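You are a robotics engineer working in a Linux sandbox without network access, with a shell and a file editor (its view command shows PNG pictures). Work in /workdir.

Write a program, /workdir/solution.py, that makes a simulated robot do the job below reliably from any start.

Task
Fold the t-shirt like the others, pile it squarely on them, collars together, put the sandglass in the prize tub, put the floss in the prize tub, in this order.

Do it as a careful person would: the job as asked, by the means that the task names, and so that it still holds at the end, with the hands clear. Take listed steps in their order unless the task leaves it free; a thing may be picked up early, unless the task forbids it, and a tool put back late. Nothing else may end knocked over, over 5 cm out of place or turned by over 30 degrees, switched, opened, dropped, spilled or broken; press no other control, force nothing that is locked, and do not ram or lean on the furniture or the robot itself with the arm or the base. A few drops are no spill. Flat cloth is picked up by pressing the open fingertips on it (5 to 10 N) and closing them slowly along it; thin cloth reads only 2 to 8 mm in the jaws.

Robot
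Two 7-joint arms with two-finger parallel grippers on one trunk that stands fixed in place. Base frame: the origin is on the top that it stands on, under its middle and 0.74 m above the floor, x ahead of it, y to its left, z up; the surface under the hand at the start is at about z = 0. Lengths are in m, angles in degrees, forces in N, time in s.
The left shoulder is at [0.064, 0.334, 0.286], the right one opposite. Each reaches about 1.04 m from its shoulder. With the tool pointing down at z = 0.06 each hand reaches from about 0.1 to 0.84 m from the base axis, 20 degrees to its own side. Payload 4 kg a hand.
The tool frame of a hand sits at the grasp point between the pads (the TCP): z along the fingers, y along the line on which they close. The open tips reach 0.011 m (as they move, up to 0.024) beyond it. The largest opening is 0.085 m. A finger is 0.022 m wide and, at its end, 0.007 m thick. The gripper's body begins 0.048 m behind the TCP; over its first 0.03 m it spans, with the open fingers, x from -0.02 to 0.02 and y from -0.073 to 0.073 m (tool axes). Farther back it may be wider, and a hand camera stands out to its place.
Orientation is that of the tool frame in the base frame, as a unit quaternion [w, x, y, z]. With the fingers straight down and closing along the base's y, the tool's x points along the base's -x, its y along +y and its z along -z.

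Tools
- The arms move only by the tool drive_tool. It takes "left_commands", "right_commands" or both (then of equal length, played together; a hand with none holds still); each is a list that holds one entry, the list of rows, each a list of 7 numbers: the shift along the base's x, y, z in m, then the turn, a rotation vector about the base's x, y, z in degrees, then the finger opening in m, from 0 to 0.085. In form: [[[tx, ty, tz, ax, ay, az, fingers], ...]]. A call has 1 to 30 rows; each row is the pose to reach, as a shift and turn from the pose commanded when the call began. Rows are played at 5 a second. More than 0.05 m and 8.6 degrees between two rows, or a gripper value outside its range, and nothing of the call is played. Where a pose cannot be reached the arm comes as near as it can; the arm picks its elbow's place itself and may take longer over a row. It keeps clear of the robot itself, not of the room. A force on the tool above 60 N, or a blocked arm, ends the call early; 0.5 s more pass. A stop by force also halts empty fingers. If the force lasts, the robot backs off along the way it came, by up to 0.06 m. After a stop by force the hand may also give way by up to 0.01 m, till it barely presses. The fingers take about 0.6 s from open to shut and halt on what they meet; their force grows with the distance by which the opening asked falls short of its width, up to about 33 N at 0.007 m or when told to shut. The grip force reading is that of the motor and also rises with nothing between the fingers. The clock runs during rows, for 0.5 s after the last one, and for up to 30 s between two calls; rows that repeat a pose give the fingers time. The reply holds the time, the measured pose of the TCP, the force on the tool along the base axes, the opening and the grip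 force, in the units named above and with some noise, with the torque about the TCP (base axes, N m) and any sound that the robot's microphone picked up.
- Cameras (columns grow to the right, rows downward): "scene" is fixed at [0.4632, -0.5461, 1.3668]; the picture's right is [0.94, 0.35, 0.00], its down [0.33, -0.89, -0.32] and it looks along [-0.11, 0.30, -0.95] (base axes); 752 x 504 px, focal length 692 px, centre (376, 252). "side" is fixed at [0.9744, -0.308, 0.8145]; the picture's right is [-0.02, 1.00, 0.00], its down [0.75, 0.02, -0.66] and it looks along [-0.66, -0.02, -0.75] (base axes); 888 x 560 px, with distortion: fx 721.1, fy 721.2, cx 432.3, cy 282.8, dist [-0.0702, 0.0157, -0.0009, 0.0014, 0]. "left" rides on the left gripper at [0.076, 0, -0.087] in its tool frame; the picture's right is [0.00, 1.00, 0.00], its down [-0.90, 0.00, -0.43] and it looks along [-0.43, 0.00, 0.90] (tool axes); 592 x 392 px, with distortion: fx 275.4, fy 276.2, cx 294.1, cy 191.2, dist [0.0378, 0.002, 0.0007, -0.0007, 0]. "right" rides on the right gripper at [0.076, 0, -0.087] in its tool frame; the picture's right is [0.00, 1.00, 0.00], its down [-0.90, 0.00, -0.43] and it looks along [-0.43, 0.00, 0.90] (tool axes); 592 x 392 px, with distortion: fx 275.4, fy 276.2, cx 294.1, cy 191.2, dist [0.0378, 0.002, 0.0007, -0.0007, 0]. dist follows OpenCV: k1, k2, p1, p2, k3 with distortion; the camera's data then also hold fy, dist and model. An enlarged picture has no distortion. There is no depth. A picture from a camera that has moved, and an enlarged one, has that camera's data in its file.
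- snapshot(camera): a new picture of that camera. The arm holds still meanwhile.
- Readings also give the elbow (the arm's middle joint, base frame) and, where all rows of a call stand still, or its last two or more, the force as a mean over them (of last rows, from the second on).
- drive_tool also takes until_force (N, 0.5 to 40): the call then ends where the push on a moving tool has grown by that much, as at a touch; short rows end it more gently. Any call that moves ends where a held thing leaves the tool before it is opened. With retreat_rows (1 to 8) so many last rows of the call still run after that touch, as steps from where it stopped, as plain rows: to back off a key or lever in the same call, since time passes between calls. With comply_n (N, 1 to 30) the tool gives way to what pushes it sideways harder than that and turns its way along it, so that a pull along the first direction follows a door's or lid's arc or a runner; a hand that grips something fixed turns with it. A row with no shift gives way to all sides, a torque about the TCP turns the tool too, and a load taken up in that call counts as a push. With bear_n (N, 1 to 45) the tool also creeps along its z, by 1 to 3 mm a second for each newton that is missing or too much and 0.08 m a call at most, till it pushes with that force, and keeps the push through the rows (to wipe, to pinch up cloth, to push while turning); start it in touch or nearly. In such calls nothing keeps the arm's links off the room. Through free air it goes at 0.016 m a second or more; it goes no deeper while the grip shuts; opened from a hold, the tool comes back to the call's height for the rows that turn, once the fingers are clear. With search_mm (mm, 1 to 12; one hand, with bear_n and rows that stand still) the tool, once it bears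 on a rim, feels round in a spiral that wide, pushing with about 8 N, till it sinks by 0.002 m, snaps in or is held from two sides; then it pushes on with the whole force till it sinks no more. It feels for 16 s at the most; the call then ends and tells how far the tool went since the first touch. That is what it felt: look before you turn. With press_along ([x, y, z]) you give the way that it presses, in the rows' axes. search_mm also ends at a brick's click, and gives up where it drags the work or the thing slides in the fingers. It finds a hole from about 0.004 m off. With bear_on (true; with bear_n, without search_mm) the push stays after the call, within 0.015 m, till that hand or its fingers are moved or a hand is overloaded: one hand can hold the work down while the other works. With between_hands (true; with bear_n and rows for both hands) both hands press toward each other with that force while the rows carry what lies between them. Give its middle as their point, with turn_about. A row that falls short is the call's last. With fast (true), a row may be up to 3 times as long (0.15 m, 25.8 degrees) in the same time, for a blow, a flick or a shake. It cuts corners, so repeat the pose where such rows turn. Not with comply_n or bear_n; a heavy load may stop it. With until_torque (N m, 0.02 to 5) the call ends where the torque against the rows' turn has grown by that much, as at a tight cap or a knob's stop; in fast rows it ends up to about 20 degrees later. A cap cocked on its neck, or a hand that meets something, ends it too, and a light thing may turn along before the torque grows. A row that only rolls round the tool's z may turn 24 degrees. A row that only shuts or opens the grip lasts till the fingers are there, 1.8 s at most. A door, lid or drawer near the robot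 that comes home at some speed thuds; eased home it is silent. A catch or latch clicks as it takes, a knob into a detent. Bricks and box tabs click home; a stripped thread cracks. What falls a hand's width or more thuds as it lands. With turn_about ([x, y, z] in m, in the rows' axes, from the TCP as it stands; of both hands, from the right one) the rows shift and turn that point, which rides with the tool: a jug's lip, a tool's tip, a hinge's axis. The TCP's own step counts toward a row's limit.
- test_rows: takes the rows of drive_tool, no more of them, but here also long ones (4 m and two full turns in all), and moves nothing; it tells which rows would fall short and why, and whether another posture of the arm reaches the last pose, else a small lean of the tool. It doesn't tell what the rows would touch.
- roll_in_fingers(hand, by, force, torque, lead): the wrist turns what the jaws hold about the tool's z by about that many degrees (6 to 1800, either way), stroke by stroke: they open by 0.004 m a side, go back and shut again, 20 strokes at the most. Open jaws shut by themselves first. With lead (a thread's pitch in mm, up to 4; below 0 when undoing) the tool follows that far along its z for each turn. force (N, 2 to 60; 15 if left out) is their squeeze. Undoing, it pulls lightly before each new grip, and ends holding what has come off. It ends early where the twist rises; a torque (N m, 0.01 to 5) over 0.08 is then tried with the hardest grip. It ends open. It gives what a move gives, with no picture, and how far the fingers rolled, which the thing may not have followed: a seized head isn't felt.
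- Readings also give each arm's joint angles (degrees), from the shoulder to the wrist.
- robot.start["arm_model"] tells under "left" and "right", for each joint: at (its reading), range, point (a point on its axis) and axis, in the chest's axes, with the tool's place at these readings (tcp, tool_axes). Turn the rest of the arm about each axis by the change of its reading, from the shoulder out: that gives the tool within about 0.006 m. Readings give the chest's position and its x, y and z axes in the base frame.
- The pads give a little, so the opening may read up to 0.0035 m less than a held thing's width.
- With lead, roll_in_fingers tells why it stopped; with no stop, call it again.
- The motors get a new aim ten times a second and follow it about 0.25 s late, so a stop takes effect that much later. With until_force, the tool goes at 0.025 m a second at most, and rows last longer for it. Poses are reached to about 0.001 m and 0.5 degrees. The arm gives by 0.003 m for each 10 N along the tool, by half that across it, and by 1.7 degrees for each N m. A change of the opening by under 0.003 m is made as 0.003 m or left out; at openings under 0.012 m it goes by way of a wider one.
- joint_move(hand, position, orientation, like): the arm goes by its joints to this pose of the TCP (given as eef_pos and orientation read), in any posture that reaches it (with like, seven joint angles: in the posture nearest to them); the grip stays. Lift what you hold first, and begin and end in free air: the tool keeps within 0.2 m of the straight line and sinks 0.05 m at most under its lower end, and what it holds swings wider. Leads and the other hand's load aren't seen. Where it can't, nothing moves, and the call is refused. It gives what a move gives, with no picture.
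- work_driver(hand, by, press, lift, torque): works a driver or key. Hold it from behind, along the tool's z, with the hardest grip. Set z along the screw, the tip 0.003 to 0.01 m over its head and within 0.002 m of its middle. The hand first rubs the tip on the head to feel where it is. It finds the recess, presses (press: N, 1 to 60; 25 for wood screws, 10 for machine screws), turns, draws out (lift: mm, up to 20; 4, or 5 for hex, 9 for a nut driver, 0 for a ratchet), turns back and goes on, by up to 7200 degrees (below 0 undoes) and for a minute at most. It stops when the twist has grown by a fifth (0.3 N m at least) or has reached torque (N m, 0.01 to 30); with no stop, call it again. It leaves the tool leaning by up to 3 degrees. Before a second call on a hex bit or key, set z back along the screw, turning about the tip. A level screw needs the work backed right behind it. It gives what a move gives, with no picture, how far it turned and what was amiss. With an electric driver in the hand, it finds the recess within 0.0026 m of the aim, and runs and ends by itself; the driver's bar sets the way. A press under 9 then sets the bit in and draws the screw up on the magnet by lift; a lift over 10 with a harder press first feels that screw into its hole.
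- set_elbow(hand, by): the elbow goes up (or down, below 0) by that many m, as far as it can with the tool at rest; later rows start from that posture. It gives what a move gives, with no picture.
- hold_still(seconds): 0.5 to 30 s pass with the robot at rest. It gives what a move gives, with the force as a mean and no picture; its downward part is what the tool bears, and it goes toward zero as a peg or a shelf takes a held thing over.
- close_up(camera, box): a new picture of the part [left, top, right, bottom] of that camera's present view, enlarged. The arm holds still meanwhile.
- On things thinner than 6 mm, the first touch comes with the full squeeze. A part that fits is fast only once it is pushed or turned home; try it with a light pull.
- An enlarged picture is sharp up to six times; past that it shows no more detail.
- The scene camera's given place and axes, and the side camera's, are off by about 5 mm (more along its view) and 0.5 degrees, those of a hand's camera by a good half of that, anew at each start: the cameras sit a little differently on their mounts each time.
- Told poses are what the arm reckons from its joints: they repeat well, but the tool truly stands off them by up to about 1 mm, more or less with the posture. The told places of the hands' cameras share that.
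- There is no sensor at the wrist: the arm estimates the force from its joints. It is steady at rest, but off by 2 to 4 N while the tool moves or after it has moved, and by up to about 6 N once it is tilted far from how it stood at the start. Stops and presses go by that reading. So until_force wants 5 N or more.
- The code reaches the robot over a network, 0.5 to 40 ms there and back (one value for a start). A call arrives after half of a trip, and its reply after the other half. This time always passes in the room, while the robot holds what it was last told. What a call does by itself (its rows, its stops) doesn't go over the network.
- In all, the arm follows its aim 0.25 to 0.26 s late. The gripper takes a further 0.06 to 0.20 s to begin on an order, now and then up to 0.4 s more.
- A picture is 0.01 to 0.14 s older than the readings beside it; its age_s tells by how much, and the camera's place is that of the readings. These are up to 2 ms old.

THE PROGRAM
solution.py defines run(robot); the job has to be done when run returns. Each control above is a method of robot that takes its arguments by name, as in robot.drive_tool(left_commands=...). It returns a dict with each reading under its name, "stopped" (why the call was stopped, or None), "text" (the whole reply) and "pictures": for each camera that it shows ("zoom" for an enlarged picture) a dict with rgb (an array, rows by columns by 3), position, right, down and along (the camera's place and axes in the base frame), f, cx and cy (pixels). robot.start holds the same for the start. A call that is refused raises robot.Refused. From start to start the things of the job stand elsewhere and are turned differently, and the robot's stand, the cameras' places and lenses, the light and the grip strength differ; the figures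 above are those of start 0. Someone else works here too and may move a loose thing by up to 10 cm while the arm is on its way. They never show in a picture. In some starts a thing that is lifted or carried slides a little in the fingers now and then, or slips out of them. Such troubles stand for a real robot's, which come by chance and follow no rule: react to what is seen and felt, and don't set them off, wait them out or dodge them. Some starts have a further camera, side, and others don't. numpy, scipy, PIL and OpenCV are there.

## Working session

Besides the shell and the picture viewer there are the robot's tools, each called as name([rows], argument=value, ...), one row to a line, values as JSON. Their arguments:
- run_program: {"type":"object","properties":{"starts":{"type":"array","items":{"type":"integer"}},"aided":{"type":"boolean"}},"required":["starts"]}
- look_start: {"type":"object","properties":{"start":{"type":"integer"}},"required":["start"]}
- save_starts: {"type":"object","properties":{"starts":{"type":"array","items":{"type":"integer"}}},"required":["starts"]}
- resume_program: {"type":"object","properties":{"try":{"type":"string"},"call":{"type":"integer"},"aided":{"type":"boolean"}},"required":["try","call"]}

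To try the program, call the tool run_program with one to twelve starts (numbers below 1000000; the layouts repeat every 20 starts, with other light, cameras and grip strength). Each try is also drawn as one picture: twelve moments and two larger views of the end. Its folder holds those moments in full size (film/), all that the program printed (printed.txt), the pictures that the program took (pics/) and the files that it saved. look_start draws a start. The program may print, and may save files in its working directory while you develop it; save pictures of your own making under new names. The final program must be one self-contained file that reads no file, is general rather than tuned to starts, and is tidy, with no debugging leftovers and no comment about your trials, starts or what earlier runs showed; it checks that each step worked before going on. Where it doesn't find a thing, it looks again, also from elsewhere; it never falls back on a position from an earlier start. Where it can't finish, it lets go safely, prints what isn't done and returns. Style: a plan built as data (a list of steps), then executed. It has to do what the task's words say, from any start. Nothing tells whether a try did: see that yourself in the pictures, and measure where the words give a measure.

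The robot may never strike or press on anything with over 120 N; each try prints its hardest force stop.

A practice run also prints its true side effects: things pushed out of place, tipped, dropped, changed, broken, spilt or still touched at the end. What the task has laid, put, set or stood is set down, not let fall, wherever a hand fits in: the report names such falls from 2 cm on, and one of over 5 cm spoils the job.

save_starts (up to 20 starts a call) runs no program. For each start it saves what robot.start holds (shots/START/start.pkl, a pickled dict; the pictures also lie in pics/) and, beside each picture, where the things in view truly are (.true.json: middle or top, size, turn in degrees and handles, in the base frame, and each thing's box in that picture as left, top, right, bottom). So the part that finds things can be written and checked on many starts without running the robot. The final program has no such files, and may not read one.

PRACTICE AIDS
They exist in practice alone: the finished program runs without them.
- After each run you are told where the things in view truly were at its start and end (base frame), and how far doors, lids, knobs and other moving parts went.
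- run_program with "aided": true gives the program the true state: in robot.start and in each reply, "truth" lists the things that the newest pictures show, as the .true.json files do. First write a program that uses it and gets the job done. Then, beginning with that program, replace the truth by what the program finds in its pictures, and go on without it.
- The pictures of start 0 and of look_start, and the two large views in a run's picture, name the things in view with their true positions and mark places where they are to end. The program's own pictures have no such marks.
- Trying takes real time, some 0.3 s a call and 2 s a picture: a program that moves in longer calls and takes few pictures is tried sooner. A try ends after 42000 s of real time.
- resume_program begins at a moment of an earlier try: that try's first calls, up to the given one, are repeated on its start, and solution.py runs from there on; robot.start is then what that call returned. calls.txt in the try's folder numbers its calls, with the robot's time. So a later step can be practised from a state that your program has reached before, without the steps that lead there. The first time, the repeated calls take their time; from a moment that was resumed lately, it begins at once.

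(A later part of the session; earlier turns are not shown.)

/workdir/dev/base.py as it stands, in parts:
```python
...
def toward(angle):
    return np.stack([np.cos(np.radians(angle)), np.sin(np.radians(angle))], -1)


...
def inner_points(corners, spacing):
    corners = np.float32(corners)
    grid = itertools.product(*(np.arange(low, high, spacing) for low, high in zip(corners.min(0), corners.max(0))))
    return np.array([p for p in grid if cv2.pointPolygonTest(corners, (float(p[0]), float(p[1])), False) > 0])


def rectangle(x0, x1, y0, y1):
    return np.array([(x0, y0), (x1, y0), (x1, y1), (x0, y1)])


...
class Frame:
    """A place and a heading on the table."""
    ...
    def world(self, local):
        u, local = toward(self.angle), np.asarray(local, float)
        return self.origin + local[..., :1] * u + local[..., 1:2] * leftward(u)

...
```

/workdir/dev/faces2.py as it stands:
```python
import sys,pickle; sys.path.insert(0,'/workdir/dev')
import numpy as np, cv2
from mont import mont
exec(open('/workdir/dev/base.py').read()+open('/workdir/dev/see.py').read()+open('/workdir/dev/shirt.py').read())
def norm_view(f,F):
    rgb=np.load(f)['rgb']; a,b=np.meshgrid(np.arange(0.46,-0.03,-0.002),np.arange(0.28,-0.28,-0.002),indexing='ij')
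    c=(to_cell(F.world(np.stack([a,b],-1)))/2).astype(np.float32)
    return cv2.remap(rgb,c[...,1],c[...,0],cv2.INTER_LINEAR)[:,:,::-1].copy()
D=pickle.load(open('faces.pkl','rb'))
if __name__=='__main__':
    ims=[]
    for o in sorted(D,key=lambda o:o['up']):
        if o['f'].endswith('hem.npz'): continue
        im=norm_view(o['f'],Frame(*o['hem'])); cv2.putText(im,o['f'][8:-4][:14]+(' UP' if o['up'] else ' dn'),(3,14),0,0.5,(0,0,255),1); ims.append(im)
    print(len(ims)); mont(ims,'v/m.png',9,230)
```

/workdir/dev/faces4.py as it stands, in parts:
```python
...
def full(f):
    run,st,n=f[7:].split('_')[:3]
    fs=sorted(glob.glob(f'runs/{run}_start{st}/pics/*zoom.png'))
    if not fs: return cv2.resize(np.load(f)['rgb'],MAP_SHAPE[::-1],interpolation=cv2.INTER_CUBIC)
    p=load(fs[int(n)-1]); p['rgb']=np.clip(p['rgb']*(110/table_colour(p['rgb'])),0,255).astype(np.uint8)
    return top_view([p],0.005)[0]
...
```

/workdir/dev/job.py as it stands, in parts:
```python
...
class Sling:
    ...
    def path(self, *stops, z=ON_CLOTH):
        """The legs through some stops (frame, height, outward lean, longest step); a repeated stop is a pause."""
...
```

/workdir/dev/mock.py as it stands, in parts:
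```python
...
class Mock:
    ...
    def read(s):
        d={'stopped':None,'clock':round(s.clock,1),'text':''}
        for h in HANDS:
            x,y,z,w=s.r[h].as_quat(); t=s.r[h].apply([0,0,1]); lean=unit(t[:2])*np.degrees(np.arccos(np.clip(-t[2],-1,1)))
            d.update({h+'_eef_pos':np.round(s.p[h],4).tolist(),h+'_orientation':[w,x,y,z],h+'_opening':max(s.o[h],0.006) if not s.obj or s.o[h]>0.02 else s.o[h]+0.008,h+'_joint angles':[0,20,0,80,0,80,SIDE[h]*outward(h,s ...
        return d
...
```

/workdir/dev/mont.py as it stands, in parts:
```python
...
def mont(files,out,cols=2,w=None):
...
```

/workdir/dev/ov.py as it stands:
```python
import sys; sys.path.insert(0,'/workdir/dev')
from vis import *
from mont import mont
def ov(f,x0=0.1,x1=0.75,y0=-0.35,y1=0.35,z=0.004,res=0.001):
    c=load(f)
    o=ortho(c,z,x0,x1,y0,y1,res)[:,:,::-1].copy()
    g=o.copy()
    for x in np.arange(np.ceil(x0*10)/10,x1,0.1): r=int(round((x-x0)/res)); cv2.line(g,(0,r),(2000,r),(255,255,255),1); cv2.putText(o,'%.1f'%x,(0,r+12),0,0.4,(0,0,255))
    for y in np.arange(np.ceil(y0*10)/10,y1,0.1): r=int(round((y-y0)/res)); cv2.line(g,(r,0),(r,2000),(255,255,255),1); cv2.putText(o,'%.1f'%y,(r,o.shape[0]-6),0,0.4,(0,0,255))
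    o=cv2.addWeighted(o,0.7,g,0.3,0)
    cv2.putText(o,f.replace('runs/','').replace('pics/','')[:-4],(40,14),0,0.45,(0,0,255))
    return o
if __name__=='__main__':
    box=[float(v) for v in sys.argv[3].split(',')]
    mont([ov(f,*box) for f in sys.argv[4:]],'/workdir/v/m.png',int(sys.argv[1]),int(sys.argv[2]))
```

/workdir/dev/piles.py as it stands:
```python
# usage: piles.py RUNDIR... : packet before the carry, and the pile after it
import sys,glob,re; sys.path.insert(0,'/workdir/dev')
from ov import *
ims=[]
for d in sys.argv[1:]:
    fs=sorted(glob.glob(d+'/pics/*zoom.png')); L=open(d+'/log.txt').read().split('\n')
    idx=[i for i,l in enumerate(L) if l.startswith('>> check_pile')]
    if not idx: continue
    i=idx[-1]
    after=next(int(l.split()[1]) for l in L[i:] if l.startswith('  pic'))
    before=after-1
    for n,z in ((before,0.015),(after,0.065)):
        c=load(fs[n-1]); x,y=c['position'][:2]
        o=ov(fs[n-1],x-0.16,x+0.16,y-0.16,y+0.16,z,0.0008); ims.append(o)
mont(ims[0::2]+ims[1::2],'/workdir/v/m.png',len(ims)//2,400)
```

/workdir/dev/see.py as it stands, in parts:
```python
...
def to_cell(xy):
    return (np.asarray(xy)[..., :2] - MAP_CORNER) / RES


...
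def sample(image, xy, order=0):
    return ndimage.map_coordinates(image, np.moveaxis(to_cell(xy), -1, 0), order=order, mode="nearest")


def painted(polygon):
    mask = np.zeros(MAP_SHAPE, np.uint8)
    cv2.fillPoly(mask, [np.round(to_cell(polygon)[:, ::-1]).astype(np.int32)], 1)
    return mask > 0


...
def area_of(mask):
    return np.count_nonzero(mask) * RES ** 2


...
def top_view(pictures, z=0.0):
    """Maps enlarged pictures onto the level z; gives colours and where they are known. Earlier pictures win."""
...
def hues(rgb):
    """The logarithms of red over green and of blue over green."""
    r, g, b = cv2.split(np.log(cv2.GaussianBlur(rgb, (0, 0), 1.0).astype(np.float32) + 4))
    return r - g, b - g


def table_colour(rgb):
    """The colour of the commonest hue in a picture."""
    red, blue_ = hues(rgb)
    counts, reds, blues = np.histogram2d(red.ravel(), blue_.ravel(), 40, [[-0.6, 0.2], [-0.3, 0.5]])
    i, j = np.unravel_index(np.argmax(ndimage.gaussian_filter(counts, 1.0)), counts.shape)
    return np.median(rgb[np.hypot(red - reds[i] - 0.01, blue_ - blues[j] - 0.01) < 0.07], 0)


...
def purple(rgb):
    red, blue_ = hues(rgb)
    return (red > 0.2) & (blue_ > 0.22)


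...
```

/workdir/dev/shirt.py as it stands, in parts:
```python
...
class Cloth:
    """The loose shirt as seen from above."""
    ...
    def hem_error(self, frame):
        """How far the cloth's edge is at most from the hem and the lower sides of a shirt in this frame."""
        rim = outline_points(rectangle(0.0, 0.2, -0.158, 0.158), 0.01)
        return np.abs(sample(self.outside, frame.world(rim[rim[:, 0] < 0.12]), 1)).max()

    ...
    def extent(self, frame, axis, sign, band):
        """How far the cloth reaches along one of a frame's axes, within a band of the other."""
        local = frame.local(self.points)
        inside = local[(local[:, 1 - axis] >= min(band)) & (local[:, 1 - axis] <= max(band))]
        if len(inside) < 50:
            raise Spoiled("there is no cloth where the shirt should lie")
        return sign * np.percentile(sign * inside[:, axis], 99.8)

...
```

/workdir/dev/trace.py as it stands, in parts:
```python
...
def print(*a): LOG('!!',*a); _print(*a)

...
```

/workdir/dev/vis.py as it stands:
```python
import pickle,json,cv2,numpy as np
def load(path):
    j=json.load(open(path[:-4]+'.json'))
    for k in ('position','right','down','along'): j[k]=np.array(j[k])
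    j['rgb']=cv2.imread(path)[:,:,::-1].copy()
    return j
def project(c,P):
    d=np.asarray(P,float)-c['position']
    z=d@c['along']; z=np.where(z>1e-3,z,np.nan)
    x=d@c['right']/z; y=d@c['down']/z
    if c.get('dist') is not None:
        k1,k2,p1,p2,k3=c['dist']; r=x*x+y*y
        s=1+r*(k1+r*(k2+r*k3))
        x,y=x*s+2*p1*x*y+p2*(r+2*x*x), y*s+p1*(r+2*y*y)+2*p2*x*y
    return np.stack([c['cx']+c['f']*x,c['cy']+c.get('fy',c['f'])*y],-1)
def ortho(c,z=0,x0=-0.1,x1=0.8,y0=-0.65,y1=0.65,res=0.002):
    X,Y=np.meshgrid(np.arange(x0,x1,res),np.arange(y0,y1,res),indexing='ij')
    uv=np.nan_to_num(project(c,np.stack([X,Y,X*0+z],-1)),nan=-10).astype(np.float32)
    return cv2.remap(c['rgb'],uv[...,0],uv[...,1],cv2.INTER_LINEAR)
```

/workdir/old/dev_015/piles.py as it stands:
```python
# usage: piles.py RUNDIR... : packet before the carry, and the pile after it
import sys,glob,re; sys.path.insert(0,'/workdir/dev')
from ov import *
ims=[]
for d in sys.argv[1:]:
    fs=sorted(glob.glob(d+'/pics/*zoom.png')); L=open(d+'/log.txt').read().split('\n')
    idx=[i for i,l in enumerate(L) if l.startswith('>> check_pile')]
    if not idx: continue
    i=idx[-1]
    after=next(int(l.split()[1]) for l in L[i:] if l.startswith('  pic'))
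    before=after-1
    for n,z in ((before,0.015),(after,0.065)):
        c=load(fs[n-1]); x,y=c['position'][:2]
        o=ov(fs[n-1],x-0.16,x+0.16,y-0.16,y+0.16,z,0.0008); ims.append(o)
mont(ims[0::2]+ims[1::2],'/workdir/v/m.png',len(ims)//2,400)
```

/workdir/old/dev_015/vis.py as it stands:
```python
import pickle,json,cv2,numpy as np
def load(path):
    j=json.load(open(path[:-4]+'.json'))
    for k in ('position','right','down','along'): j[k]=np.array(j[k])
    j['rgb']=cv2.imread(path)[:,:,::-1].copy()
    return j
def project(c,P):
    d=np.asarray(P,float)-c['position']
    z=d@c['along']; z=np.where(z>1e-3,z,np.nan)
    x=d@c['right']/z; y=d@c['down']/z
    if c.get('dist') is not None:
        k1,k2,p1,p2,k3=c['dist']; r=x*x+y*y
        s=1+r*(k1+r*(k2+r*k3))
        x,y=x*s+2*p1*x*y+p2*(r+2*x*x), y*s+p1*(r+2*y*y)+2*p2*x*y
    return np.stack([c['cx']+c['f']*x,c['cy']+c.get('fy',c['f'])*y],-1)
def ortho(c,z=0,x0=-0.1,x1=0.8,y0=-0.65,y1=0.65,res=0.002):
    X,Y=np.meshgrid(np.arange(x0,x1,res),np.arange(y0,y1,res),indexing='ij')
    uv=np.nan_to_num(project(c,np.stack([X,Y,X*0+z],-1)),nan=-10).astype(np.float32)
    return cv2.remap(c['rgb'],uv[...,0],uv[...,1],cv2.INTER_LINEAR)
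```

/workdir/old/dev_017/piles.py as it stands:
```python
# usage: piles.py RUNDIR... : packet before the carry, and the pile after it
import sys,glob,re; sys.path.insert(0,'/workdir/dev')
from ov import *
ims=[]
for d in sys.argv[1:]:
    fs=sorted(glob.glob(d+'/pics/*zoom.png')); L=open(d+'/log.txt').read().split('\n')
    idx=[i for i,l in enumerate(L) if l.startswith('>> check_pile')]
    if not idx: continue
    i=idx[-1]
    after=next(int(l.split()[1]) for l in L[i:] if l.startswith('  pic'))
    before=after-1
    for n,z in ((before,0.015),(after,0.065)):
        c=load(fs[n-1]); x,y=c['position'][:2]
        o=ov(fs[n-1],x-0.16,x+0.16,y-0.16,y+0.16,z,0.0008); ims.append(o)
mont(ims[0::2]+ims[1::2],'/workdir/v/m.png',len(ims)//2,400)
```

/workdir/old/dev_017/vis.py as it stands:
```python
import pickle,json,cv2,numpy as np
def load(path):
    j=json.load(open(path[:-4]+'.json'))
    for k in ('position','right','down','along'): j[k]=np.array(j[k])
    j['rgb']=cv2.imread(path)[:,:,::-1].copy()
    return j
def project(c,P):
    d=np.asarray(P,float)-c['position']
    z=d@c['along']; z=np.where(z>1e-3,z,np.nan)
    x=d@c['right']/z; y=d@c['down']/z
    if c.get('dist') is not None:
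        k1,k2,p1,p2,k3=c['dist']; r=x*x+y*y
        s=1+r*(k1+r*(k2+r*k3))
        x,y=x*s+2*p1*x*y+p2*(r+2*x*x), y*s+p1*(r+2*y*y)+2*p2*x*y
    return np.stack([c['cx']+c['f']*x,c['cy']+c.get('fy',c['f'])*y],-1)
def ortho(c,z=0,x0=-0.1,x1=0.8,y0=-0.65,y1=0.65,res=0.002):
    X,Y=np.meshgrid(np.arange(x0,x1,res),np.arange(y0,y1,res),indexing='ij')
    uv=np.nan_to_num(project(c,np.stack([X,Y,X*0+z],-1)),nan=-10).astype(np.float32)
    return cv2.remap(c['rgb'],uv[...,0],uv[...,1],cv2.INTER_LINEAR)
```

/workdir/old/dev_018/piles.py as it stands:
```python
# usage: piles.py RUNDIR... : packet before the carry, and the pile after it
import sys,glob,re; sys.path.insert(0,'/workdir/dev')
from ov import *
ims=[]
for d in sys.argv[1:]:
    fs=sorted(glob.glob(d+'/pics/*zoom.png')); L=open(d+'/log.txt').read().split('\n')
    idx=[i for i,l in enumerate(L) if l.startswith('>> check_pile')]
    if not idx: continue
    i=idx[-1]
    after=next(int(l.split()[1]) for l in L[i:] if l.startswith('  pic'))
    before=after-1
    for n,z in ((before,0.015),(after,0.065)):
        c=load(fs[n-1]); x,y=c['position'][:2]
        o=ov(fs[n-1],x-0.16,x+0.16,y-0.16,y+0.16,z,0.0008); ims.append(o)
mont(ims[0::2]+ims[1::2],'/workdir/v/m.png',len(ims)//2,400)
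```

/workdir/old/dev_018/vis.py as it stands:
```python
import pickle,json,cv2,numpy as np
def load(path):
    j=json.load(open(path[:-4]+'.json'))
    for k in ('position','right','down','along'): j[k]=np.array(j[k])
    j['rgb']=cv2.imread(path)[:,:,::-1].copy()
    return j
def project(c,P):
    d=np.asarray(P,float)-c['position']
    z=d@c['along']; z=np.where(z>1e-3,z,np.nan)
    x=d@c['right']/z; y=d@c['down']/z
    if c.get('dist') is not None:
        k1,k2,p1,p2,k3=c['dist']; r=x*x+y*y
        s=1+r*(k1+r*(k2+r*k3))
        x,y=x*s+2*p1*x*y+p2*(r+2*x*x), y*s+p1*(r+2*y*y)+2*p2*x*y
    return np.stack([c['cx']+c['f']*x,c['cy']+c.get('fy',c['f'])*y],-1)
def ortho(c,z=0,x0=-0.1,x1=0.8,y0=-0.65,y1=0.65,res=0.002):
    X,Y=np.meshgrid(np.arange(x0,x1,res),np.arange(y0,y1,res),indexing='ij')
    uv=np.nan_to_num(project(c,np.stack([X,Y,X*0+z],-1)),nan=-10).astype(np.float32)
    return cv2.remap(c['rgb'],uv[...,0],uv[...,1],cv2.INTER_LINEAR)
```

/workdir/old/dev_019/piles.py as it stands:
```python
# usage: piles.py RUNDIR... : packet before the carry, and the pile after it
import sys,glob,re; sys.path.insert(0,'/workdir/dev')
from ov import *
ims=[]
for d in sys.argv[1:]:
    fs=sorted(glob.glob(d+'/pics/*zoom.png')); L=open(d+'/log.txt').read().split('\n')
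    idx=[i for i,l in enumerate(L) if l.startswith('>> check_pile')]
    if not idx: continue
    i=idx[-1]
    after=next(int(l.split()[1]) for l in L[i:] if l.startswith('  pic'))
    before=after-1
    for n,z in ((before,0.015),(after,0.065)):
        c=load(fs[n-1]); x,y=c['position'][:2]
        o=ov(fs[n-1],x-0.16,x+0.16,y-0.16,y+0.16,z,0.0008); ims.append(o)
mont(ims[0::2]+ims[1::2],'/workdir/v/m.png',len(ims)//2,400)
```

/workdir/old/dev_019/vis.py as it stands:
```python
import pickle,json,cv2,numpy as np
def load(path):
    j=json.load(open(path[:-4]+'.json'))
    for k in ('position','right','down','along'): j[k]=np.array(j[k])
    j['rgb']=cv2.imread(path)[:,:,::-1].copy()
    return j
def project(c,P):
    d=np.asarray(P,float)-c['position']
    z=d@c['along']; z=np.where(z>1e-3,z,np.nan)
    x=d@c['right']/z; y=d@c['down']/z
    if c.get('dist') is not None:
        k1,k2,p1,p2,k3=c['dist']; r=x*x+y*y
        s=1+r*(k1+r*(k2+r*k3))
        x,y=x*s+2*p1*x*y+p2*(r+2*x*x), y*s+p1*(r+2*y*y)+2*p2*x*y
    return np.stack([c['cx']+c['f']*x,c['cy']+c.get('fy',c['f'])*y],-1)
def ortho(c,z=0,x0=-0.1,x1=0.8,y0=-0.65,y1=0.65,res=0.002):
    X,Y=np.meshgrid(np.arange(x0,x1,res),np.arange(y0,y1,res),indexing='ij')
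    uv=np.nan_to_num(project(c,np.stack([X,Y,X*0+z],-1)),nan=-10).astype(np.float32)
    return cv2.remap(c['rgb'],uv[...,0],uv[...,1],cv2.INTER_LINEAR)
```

View /workdir/v/m.png

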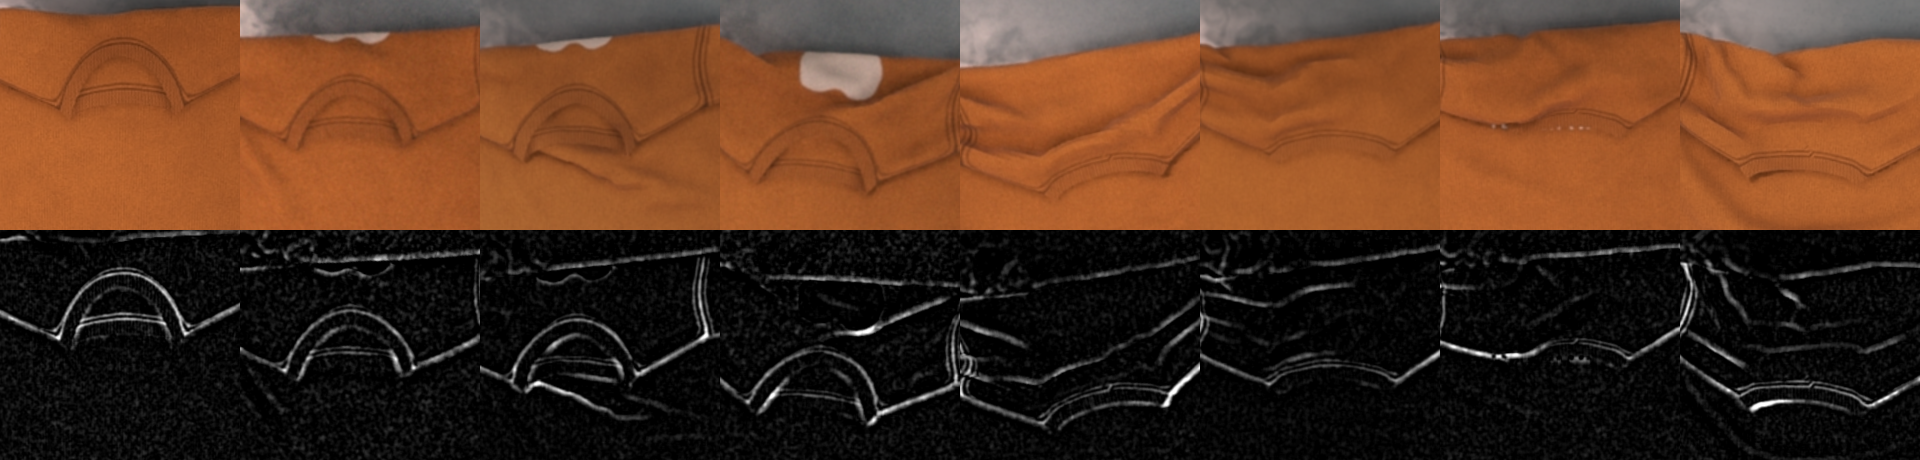

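```bash
cd /workdir; cat > dev/faces5.py <<'E'
import sys,glob,time; sys.path.insert(0,'/workdir/dev')
from faces4 import *
def arc(r,half):
    return r*toward(np.linspace(-half,half,25))-(r,0)
FR,BK=arc(0.061,72),arc(0.115,32)
for o in sorted(D,key=lambda o:o['up']):
    if o['f'].endswith('hem.npz'): continue
    rgb=full(o['f']); F=Frame(*o['hem']); c=Cloth(np.load(o['f'])['blob'])
    red,bl=hues(rgb); inner=c.outside<-0.006
    warm=red-bl; white=(warm<0.72*np.median(warm[inner]))&inner
    text=area_of(white&painted(F.world(rectangle(0.18,0.215,-0.075,0.075))))
    g=np.log(cv2.GaussianBlur(rgb[...,0],(0,0),0.8).astype(np.float32)+4)
    seam=cv2.morphologyEx(g,cv2.MORPH_BLACKHAT,np.ones((7,7),np.uint8))*inner
    noise=np.median(seam[inner])
    seam=cv2.dilate(np.clip((seam-2*noise)/0.04,0,1),np.ones((5,5),np.uint8))
    P=F.world(inner_points(rectangle(0.11,0.31,-0.06,0.06),0.003))
    sc=[max(sample(seam,Frame(P[:,None],F.angle+t).world(A)).mean(1).max() for t in (-12,-6,0,6,12)) for A in (FR,BK)]
    print(o['f'][8:-4][:14].ljust(14),'UP' if o['up'] else 'dn','%4d'%(text*1e6),'%.2f %.2f'%tuple(sc),'n %.3f'%noise,end=' | ' )
E
python3 dev/faces5.py | fold -w 205
```

```text
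17_69_007_slee dn    0 1.00 0.97 n 0.007 | 17_69_012_slee dn    0 1.00 1.00 n 0.007 | 17_75_010_slee dn    0 1.00 0.95 n 0.006 | 17_76_007_ends dn    0 1.00 1.00 n 0.006 | 17_76_009_slee dn    0 0.38 0.41 
n 0.006 | 17_77_011_slee dn    0 0.51 0.76 n 0.006 | 17_77_019_slee dn    0 0.97 0.95 n 0.006 | 17_79_010_slee dn    0 0.43 0.43 n 0.012 | 19_100_012_sle dn    0 1.00 0.97 n 0.011 | 19_100_014_sle dn    0 
0.50 0.48 n 0.008 | 19_103_010_sle dn    0 1.00 0.95 n 0.006 | 19_104_007_sle dn    0 1.00 0.90 n 0.006 | 19_110_008_tra dn    0 0.43 0.47 n 0.006 | 20_120_006_end dn    0 1.00 0.98 n 0.006 | 20_123_010_sl
e dn    0 0.39 0.50 n 0.006 | 20_124_006_end dn    0 0.42 0.47 n 0.006 | 20_126_010_end dn    0 0.40 0.41 n 0.007 | 20_129_006_end dn    0 0.21 0.22 n 0.006 | 17_69_016_ends UP 1006 0.88 1.00 n 0.007 | 17_
69_018_slee UP    0 0.89 1.00 n 0.007 | 17_70_007_ends UP    0 0.73 1.00 n 0.006 | 17_72_008_slee UP    0 0.80 0.99 n 0.010 | 17_72_010_slee UP 1274 0.77 0.97 n 0.010 | 17_72_013_slee UP  726 0.87 1.00 n 0
.010 | 17_74_007_slee UP 1240 0.96 1.00 n 0.006 | 17_74_009_slee UP  967 0.82 0.98 n 0.006 | 17_74_011_slee UP 1194 0.91 1.00 n 0.006 | 17_74_013_slee UP  890 0.78 0.95 n 0.009 | 17_74_015_slee UP    0 0.8
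2 0.87 n 0.006 | 17_74_017_slee UP  901 0.81 0.98 n 0.006 | 17_74_022_surv UP 1065 0.83 0.97 n 0.007 | 17_75_013_slee UP    0 0.91 1.00 n 0.006 | 17_75_016_slee UP    0 0.90 1.00 n 0.006 | 17_75_023_slee U
P    0 0.86 1.00 n 0.006 | 17_76_012_slee UP  307 0.86 1.00 n 0.005 | 17_76_014_slee UP  814 0.75 0.98 n 0.006 | 17_76_016_slee UP 1243 0.87 1.00 n 0.006 | 17_76_018_slee UP  899 0.75 0.98 n 0.005 | 17_76_
022_surv UP  812 0.77 0.97 n 0.005 | 17_77_008_slee UP 1135 0.87 1.00 n 0.006 | 17_77_014_slee UP  670 0.69 0.95 n 0.006 | 17_77_026_slee UP    0 0.76 0.94 n 0.006 | 17_78_009_slee UP 1450 0.68 0.95 n 0.00
6 | 17_79_007_slee UP 1490 0.94 1.00 n 0.011 | 17_79_013_slee UP 1099 0.76 0.96 n 0.012 | 19_101_007_sle UP    0 0.88 1.00 n 0.005 | 19_102_007_sle UP    0 0.76 1.00 n 0.006 | 19_105_007_end UP    0 0.91 1
.00 n 0.006 | 19_106_007_sle UP  902 0.92 1.00 n 0.011 | 19_107_007_end UP   40 0.74 0.99 n 0.005 | 19_113_007_end UP    0 0.81 1.00 n 0.005 | 19_117_007_sle UP 1661 0.85 0.95 n 0.005 | 19_119_007_sle UP 1
847 0.67 0.92 n 0.005 | 20_121_006_end UP 1919 0.76 0.96 n 0.000 | 20_122_007_sle UP   80 0.83 1.00 n 0.006 | 20_123_007_tra UP 1514 0.70 0.94 n 0.006 | 20_125_007_end UP    0 0.83 1.00 n 0.005 | 20_127_00
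7_end UP    0 0.89 1.00 n 0.011 | 20_128_012_sle UP 1258 0.94 1.00 n 0.006 | 20_128_015_sle UP 1653 1.00 1.00 n 0.006 | 20_128_017_sle UP    0 0.88 1.00 n 0.006 | 20_128_021_sle UP    0 0.85 1.00 n 0.006 |
 20_131_008_sle UP 1664 0.89 1.00 n 0.006 | 20_137_007_sle UP 1406 0.93 1.00 n 0.005 | 20_137_011_sle UP    0 0.88 1.00 n 0.006 | 
```

```bash
cd /workdir; sed -i 's/seam=cv2.dilate(np.clip((seam-2\*noise)\/0.04,0,1),np.ones((5,5),np.uint8))/seam=cv2.dilate(np.clip((seam-3*noise)\/0.04,0,1),np.ones((3,3),np.uint8))/; s/0.06),0.003))/0.06),0.002))/' dev/faces5.py; sed -i "s/^    print(.*/    print('UP' if o['up'] else 'dn','T'*int(text>0.0002),'%.2f %.2f'%tuple(sc),'' if (text>0.0002 or sc[1]>max(0.65,sc[0]))==o['up'] else 'WRONG '+o['f'],end=' | ')/" dev/faces5.py; time python3 dev/faces5.py | fold -w 200
```

```text
dn  1.00 0.87  | dn  1.00 0.93  | dn  1.00 0.87  | dn  1.00 0.92  | dn  0.19 0.19  | dn  0.43 0.64  | dn  0.83 0.86 WRONG states/017_77_019_sleeves.npz | dn  0.15 0.14  | dn  1.00 0.89  | dn  0.22 0.2
1  | dn  1.00 0.80  | dn  1.00 0.83  | dn  0.22 0.31  | dn  0.99 0.86  | dn  0.27 0.35  | dn  0.28 0.34  | dn  0.17 0.18  | dn  0.08 0.10  | UP T 0.76 1.00  | UP  0.74 0.97  | UP  0.58 0.96  | UP  0.6
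2 0.94  | UP T 0.60 0.86  | UP T 0.74 1.00  | UP T 0.88 1.00  | UP T 0.67 0.86  | UP T 0.77 0.92  | UP T 0.57 0.81  | UP  0.69 0.72  | UP T 0.64 0.83  | UP T 0.68 0.88  | UP  0.77 1.00  | UP  0.81 1.0
0  | UP  0.73 0.93  | UP T 0.69 1.00  | UP T 0.62 0.87  | UP T 0.71 1.00  | UP T 0.62 0.86  | UP T 0.61 0.88  | UP T 0.72 0.95  | UP T 0.57 0.81  | UP  0.60 0.88  | UP T 0.57 0.78  | UP T 0.86 1.00  |
 UP T 0.57 0.81  | UP  0.70 0.98  | UP  0.61 0.99  | UP  0.78 1.00  | UP T 0.78 0.98  | UP  0.58 0.95  | UP  0.65 0.93  | UP T 0.67 0.86  | UP T 0.54 0.78  | UP T 0.66 0.89  | UP  0.64 0.97  | UP T 0.
54 0.74  | UP  0.68 1.00  | UP  0.70 1.00  | UP T 0.85 1.00  | UP T 0.88 0.94  | UP  0.76 1.00  | UP  0.74 1.00  | UP T 0.78 1.00  | UP T 0.82 1.00  | UP  0.72 1.00  | 
real	0m8.585s
user	0m8.038s
sys	0m0.613s
```

```bash
cd /workdir; cat > dev/faces6.py <<'E'
import sys; sys.path.insert(0,'/workdir/dev')
from faces2 import *
ims=[]
def kind(o): return ('F' if o['f'].endswith('hem.npz') else 'S')+(' peel' if o['peel'] else ' flip' if o['flip'] else ' keep')+(' fin' if o['final'] else ' mid')
for o in sorted(D,key=kind):
    if int(o['f'][7:10])<int(sys.argv[1]): continue
    im=norm_view(o['g'],Frame(*o['after'][:2])); cv2.putText(im,o['g'][8:-8]+' '+kind(o),(3,16),0,0.55,(0,255,255),1)
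    cv2.putText(im,'%.3f  %d>%d'%(o['after'][2],o['start'],o['end']),(70,200),0,0.55,(255,255,255),1); ims.append(im)
print(len(ims)); mont(ims,'v/m.png',9,230)
E
python3 dev/faces6.py 19
```

```text
57
```

View /workdir/v/m.png

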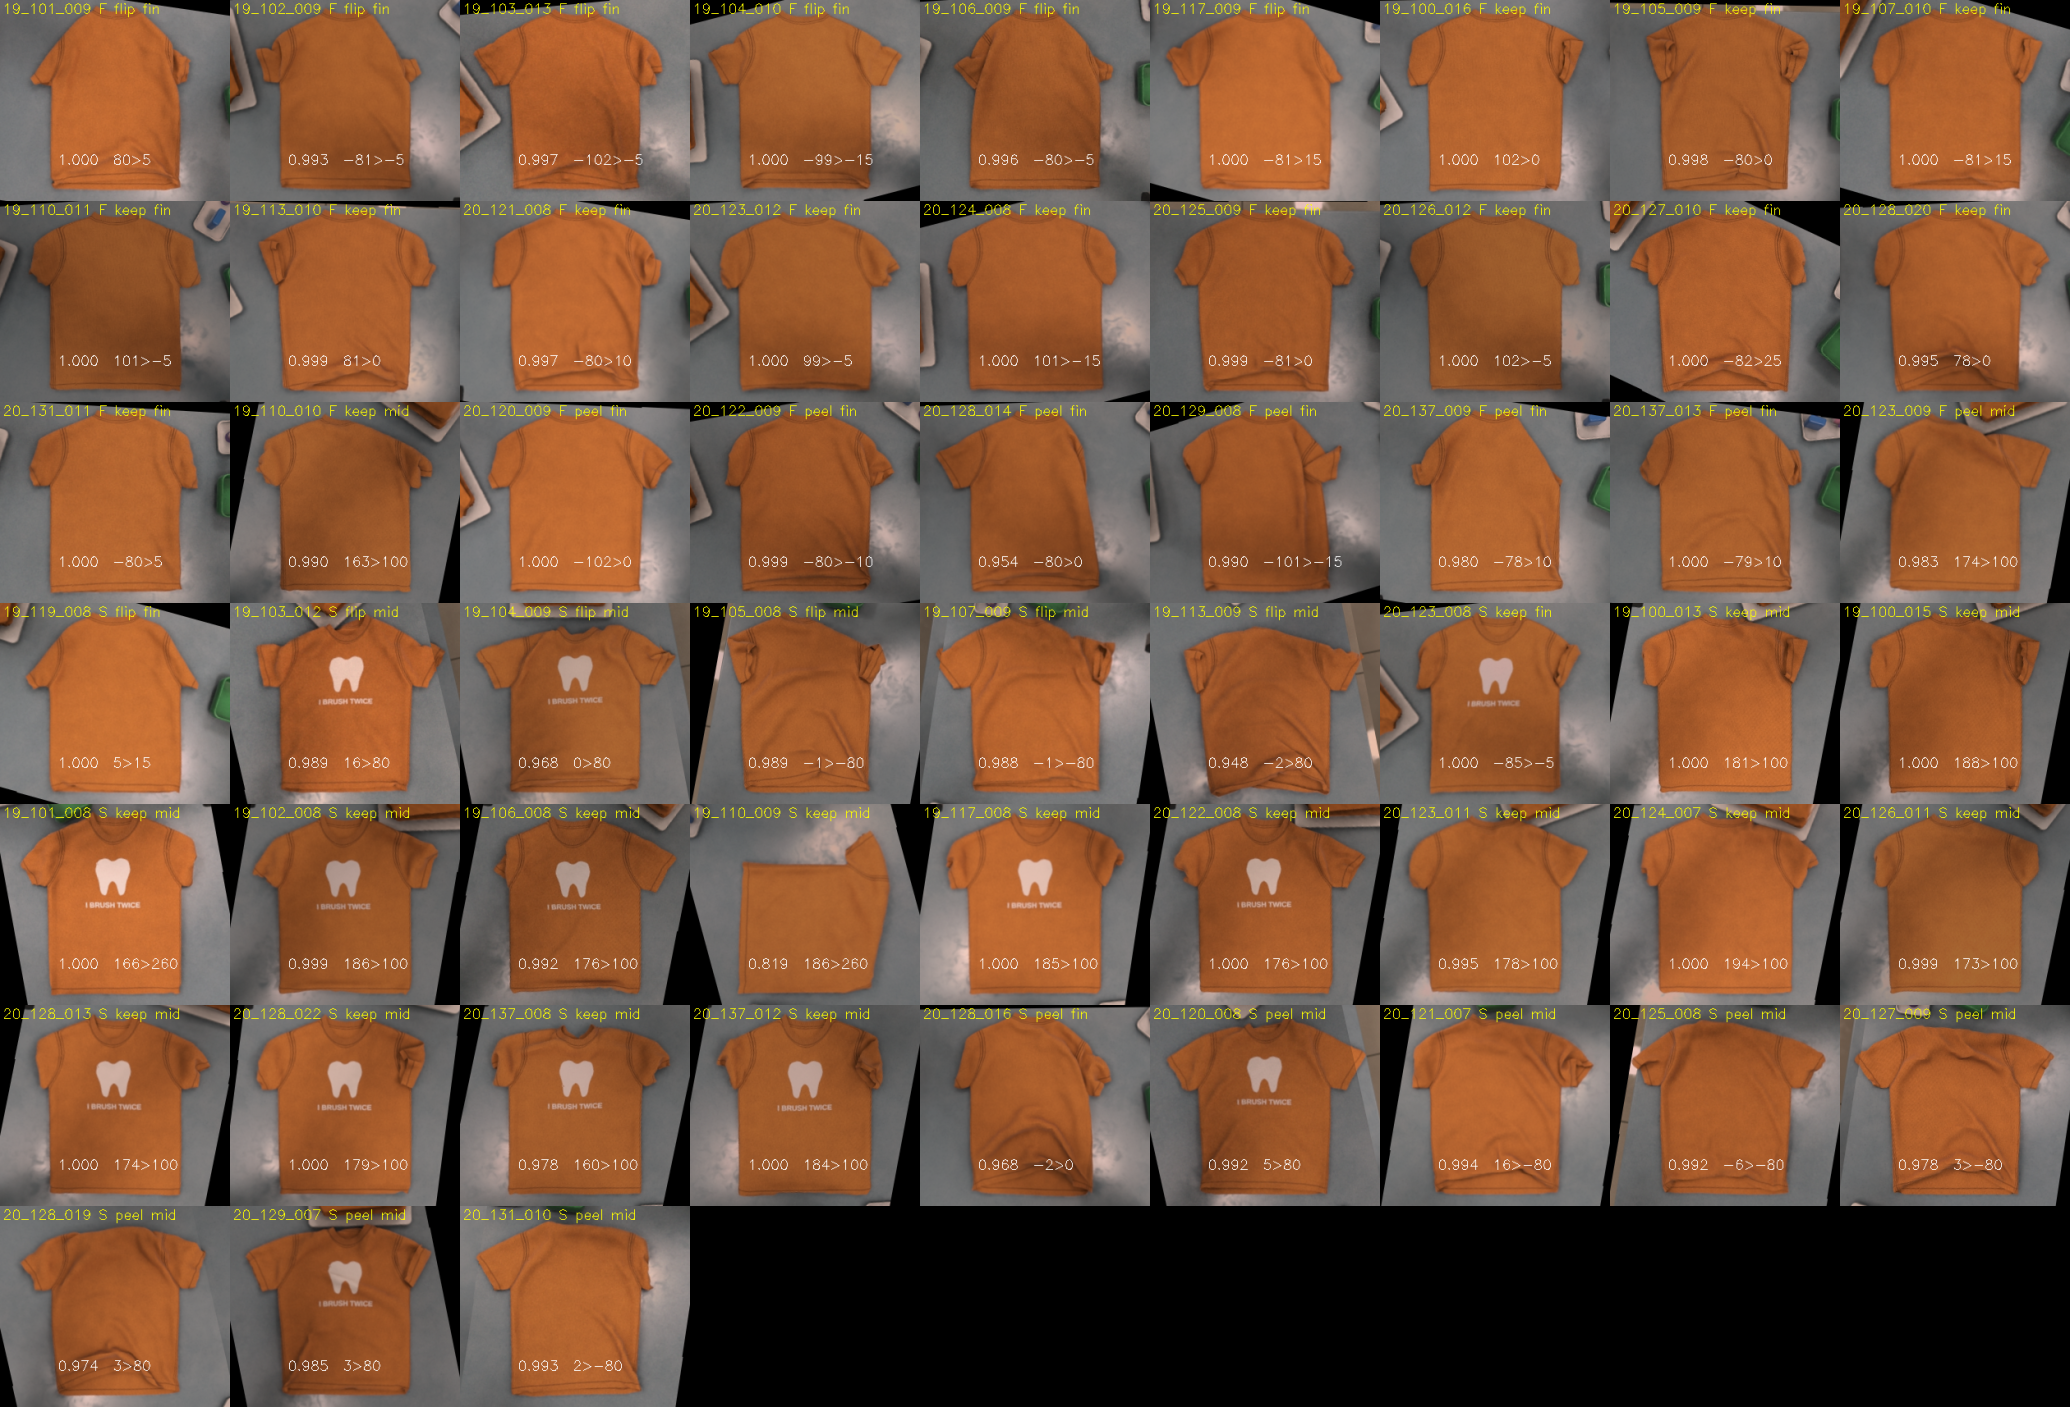

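```bash
cd /workdir; cat > dev/faces7.py <<'E'
import sys; sys.path.insert(0,'/workdir/dev')
from faces2 import *
def kind(o): return ('F' if o['f'].endswith('hem.npz') else 'S')+(' peel' if o['peel'] else ' flip' if o['flip'] else ' keep')+(' fin' if o['final'] else ' mid')
for o in sorted(D,key=kind):
    if int(o['f'][7:10])<19 or not o['final']: continue
    c=Cloth(np.load(o['g'])['blob']); F=Frame(*o['after'][:2])
    print(o['g'][8:-8],kind(o),'%.3f h%.3f'%(o['after'][2],c.hem_error(F)),[[int(1000*s*c.extent(F,1,s,(a-.005,a+.005))) for a in (0.3,0.32,0.34,0.36)] for s in (1,-1)])
E
python3 dev/faces7.py
```

```text
19_101_009 F flip fin 1.000 h0.009 [[185, 171, 156, 140], [178, 176, 147, 133]]
19_102_009 F flip fin 0.993 h0.007 [[204, 213, 216, 173], [177, 165, 122, 111]]
19_103_013 F flip fin 0.997 h0.009 [[228, 241, 239, 198], [209, 205, 196, 179]]
19_104_010 F flip fin 1.000 h0.008 [[221, 232, 223, 173], [218, 231, 217, 179]]
19_106_009 F flip fin 0.996 h0.006 [[195, 175, 151, 141], [185, 151, 132, 121]]
19_117_009 F flip fin 1.000 h0.008 [[225, 238, 232, 196], [170, 160, 145, 130]]
19_100_016 F keep fin 1.000 h0.007 [[209, 208, 203, 199], [194, 200, 208, 212]]
19_105_009 F keep fin 0.998 h0.009 [[174, 179, 184, 190], [190, 198, 201, 195]]
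19_107_010 F keep fin 1.000 h0.007 [[201, 199, 192, 186], [188, 195, 204, 208]]
19_110_011 F keep fin 1.000 h0.005 [[204, 201, 197, 192], [198, 192, 190, 188]]
19_113_010 F keep fin 0.999 h0.011 [[189, 197, 204, 208], [217, 202, 197, 190]]
20_121_008 F keep fin 0.997 h0.014 [[197, 195, 194, 192], [206, 200, 187, 175]]
20_123_012 F keep fin 1.000 h0.005 [[205, 204, 200, 192], [226, 216, 202, 184]]
20_124_008 F keep fin 1.000 h0.007 [[211, 208, 203, 199], [195, 193, 193, 181]]
20_125_009 F keep fin 0.999 h0.012 [[216, 205, 197, 191], [213, 200, 189, 183]]
20_126_012 F keep fin 1.000 h0.004 [[200, 206, 203, 198], [203, 200, 196, 192]]
20_127_010 F keep fin 1.000 h0.007 [[228, 225, 215, 203], [190, 193, 188, 182]]
20_128_020 F keep fin 0.995 h0.017 [[195, 193, 189, 186], [211, 226, 216, 201]]
20_131_011 F keep fin 1.000 h0.005 [[207, 200, 193, 188], [194, 187, 185, 179]]
20_120_009 F peel fin 1.000 h0.004 [[202, 197, 192, 188], [223, 231, 214, 192]]
20_122_009 F peel fin 0.999 h0.013 [[186, 185, 182, 172], [210, 200, 180, 168]]
20_128_014 F peel fin 0.954 h0.013 [[223, 237, 234, 194], [121, 119, 116, 109]]
20_129_008 F peel fin 0.990 h0.013 [[190, 198, 198, 187], [174, 179, 182, 129]]
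20_137_009 F peel fin 0.980 h0.006 [[202, 176, 168, 152], [133, 122, 110, 97]]
20_137_013 F peel fin 1.000 h0.008 [[206, 196, 186, 176], [183, 181, 177, 142]]
19_119_008 S flip fin 1.000 h0.008 [[199, 183, 168, 153], [178, 167, 154, 143]]
20_123_008 S keep fin 1.000 h0.011 [[183, 184, 185, 177], [184, 195, 204, 195]]
20_128_016 S peel fin 0.968 h0.022 [[186, 180, 177, 171], [179, 171, 144, 131]]
```

```bash
cd /workdir; python3 dev/piles.py runs/020_start* ; grep -h "neat" runs/020_start*/log.txt | cut -c1-100 | paste - - | cut -c1-200
```

```text
  neat a -0.110 0.124 b -0.091 0.092 edges -0.089 0.088 tooth 0.0000 0.000 0.000	  neat a -0.114 0.107 b -0.101 0.092 edges -0.091 0.088 tooth 0.0058 0.028 -0.003
  neat a -0.109 0.116 b -0.094 0.093 edges -0.089 0.090 tooth 0.0000 0.000 0.000	  neat a -0.108 0.117 b -0.098 0.090 edges -0.091 0.089 tooth 0.0057 0.055 -0.001
  neat a -0.107 0.115 b -0.096 0.096 edges -0.091 0.091 tooth 0.0000 0.000 0.000	  neat a -0.116 0.108 b -0.094 0.108 edges -0.090 0.105 tooth 0.0057 0.047 0.019
  neat a -0.109 0.121 b -0.088 0.088 edges -0.087 0.087 tooth 0.0000 0.000 0.000	  neat a -0.126 0.101 b -0.094 0.090 edges -0.090 0.088 tooth 0.0057 0.020 -0.001
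  neat a -0.109 0.121 b -0.092 0.091 edges -0.091 0.090 tooth 0.0000 0.000 0.000	  neat a -0.116 0.102 b -0.094 0.092 edges -0.091 0.091 tooth 0.0058 0.028 -0.002
  neat a -0.109 0.121 b -0.096 0.096 edges -0.093 0.093 tooth 0.0000 0.000 0.000	  neat a -0.112 0.102 b -0.097 0.092 edges -0.091 0.091 tooth 0.0060 0.038 -0.000
  neat a -0.108 0.120 b -0.089 0.087 edges -0.084 0.086 tooth 0.0000 0.000 0.000	  neat a -0.112 0.102 b -0.096 0.086 edges -0.088 0.085 tooth 0.0058 0.032 -0.004
  neat a -0.109 0.124 b -0.095 0.094 edges -0.091 0.090 tooth 0.0000 0.000 0.000	  neat a -0.116 0.101 b -0.090 0.096 edges -0.088 0.092 tooth 0.0059 0.033 -0.003
  neat a -0.106 0.117 b -0.095 0.092 edges -0.089 0.090 tooth 0.0000 0.000 0.000	  neat a -0.118 0.120 b -0.093 0.104 edges -0.089 0.089 tooth 0.0052 0.048 0.014
  neat a -0.108 0.117 b -0.091 0.091 edges -0.089 0.089 tooth 0.0000 0.000 0.000	  neat a -0.112 0.110 b -0.097 0.092 edges -0.093 0.089 tooth 0.0057 0.044 -0.012
  neat a -0.106 0.114 b -0.111 0.092 edges -0.105 0.091 tooth 0.0000 0.000 0.000	  neat a -0.112 0.109 b -0.117 0.090 edges -0.114 0.089 tooth 0.0000 0.000 0.000
```

View /workdir/v/m.png

```text
read_image /workdir/v/m.png failed: ret.returncode=1, ret.stderr=b'convert: the picture is 4400x802 pixels; each side may be at most 4096\n'
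```

```bash
cd /workdir; awk '/put_in_tub/,0' runs/020_start126/log.txt | grep -E "pic|>>|!!|touch" | cut -c1-130; cat > /tmp/pz.py <<'E'
import sys,glob; sys.path.insert(0,'/workdir/dev')
from faces2 import *
from vis import load
ims=[]
for d in sorted(glob.glob('runs/020_start*')):
    L=open(d+'/log.txt').read().split('\n'); fs=sorted(glob.glob(d+'/pics/*zoom.png')); gain=None; act=None; last=[]
    for l in L:
        if l.startswith('>> find'): act=l.split("'")[1]
        if l.startswith('  pic') and l.split()[2]=='right':
            n=int(l.split()[1])
            if gain is None: gain=110/table_colour(load(fs[n-1])['rgb'])
            if act=='tub': last.append(n)
            act=None
    for n in last[-3:]:
        p=load(fs[n-1]); p['rgb']=np.clip(p['rgb']*gain,0,255).astype(np.uint8); rgb,seen=top_view([p],0.037)
        i,j=to_cell(p['position']).astype(int); c=rgb[i-75:i+75,j-75:j+75].copy(); m=purple(c)
        red,bl=hues(c); m2=(red>0.06)&(bl>0.08)
        o=np.vstack([c[...,::-1],np.dstack([m2*120,m*255,m*255]).astype(np.uint8)]); cv2.putText(o,f'{d[-3:]} p{n}',(2,165),0,0.45,(255,255,255)); ims.append(o)
mont(ims,'v/m.png',15,140)
E
python3 /tmp/pz.py
```

```text
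>> put_in_tub ['sandglass']
>> find ['tub', 0.037, 'right']
  pic 20 right [ 0.416 -0.345  0.294]
>> grasp ['sandglass', 'right']
>> find ['sandglass', 0.076, 'right']
  pic 21 right [ 0.637 -0.35   0.334]
  pic 22 right [ 0.62  -0.335  0.333]
  pic 23 right [ 0.623 -0.409  0.221]
  <touch_down False real 5237 clk 265.3 None ('l', [0.4593, 0.3707, 0.2595], [-0.3, -0.2, 1.9], 0.0853, [-11, 16, -7, 97, 2, 67, 4
  pic 24 right [ 0.399 -0.436  0.251]
  <touch_down True real 5261 clk 275.3 stopped in row 17 (right hand): the force on the tool changed by as much as was asked; the 
>> find ['tub', 0.037, 'right']
  pic 25 right [ 0.42  -0.336  0.295]
>> put_in_tub ['floss']
>> find ['tub', 0.037, 'right']
  pic 26 right [ 0.42  -0.337  0.294]
>> grasp ['floss', 'right']
>> find ['floss', 0.048, 'right']
  pic 27 right [ 0.633 -0.411  0.306]
  pic 28 right [ 0.622 -0.398  0.305]
  pic 29 right [ 0.621 -0.473  0.192]
  <touch_down False real 5292 clk 292.2 None ('l', [0.4601, 0.37, 0.2595], [0.0, 0.0, 1.9], 0.0853, [-11, 16, -7, 97, 2, 67, 4]) (
  pic 30 right [ 0.408 -0.431  0.222]
  <touch_down True real 5313 clk 299.1 stopped in row 3 (right hand): the force on the tool changed by as much as was asked; the c
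>> find ['tub', 0.037, 'right']
  pic 31 right [ 0.421 -0.336  0.295]
>> stand_clear []
```

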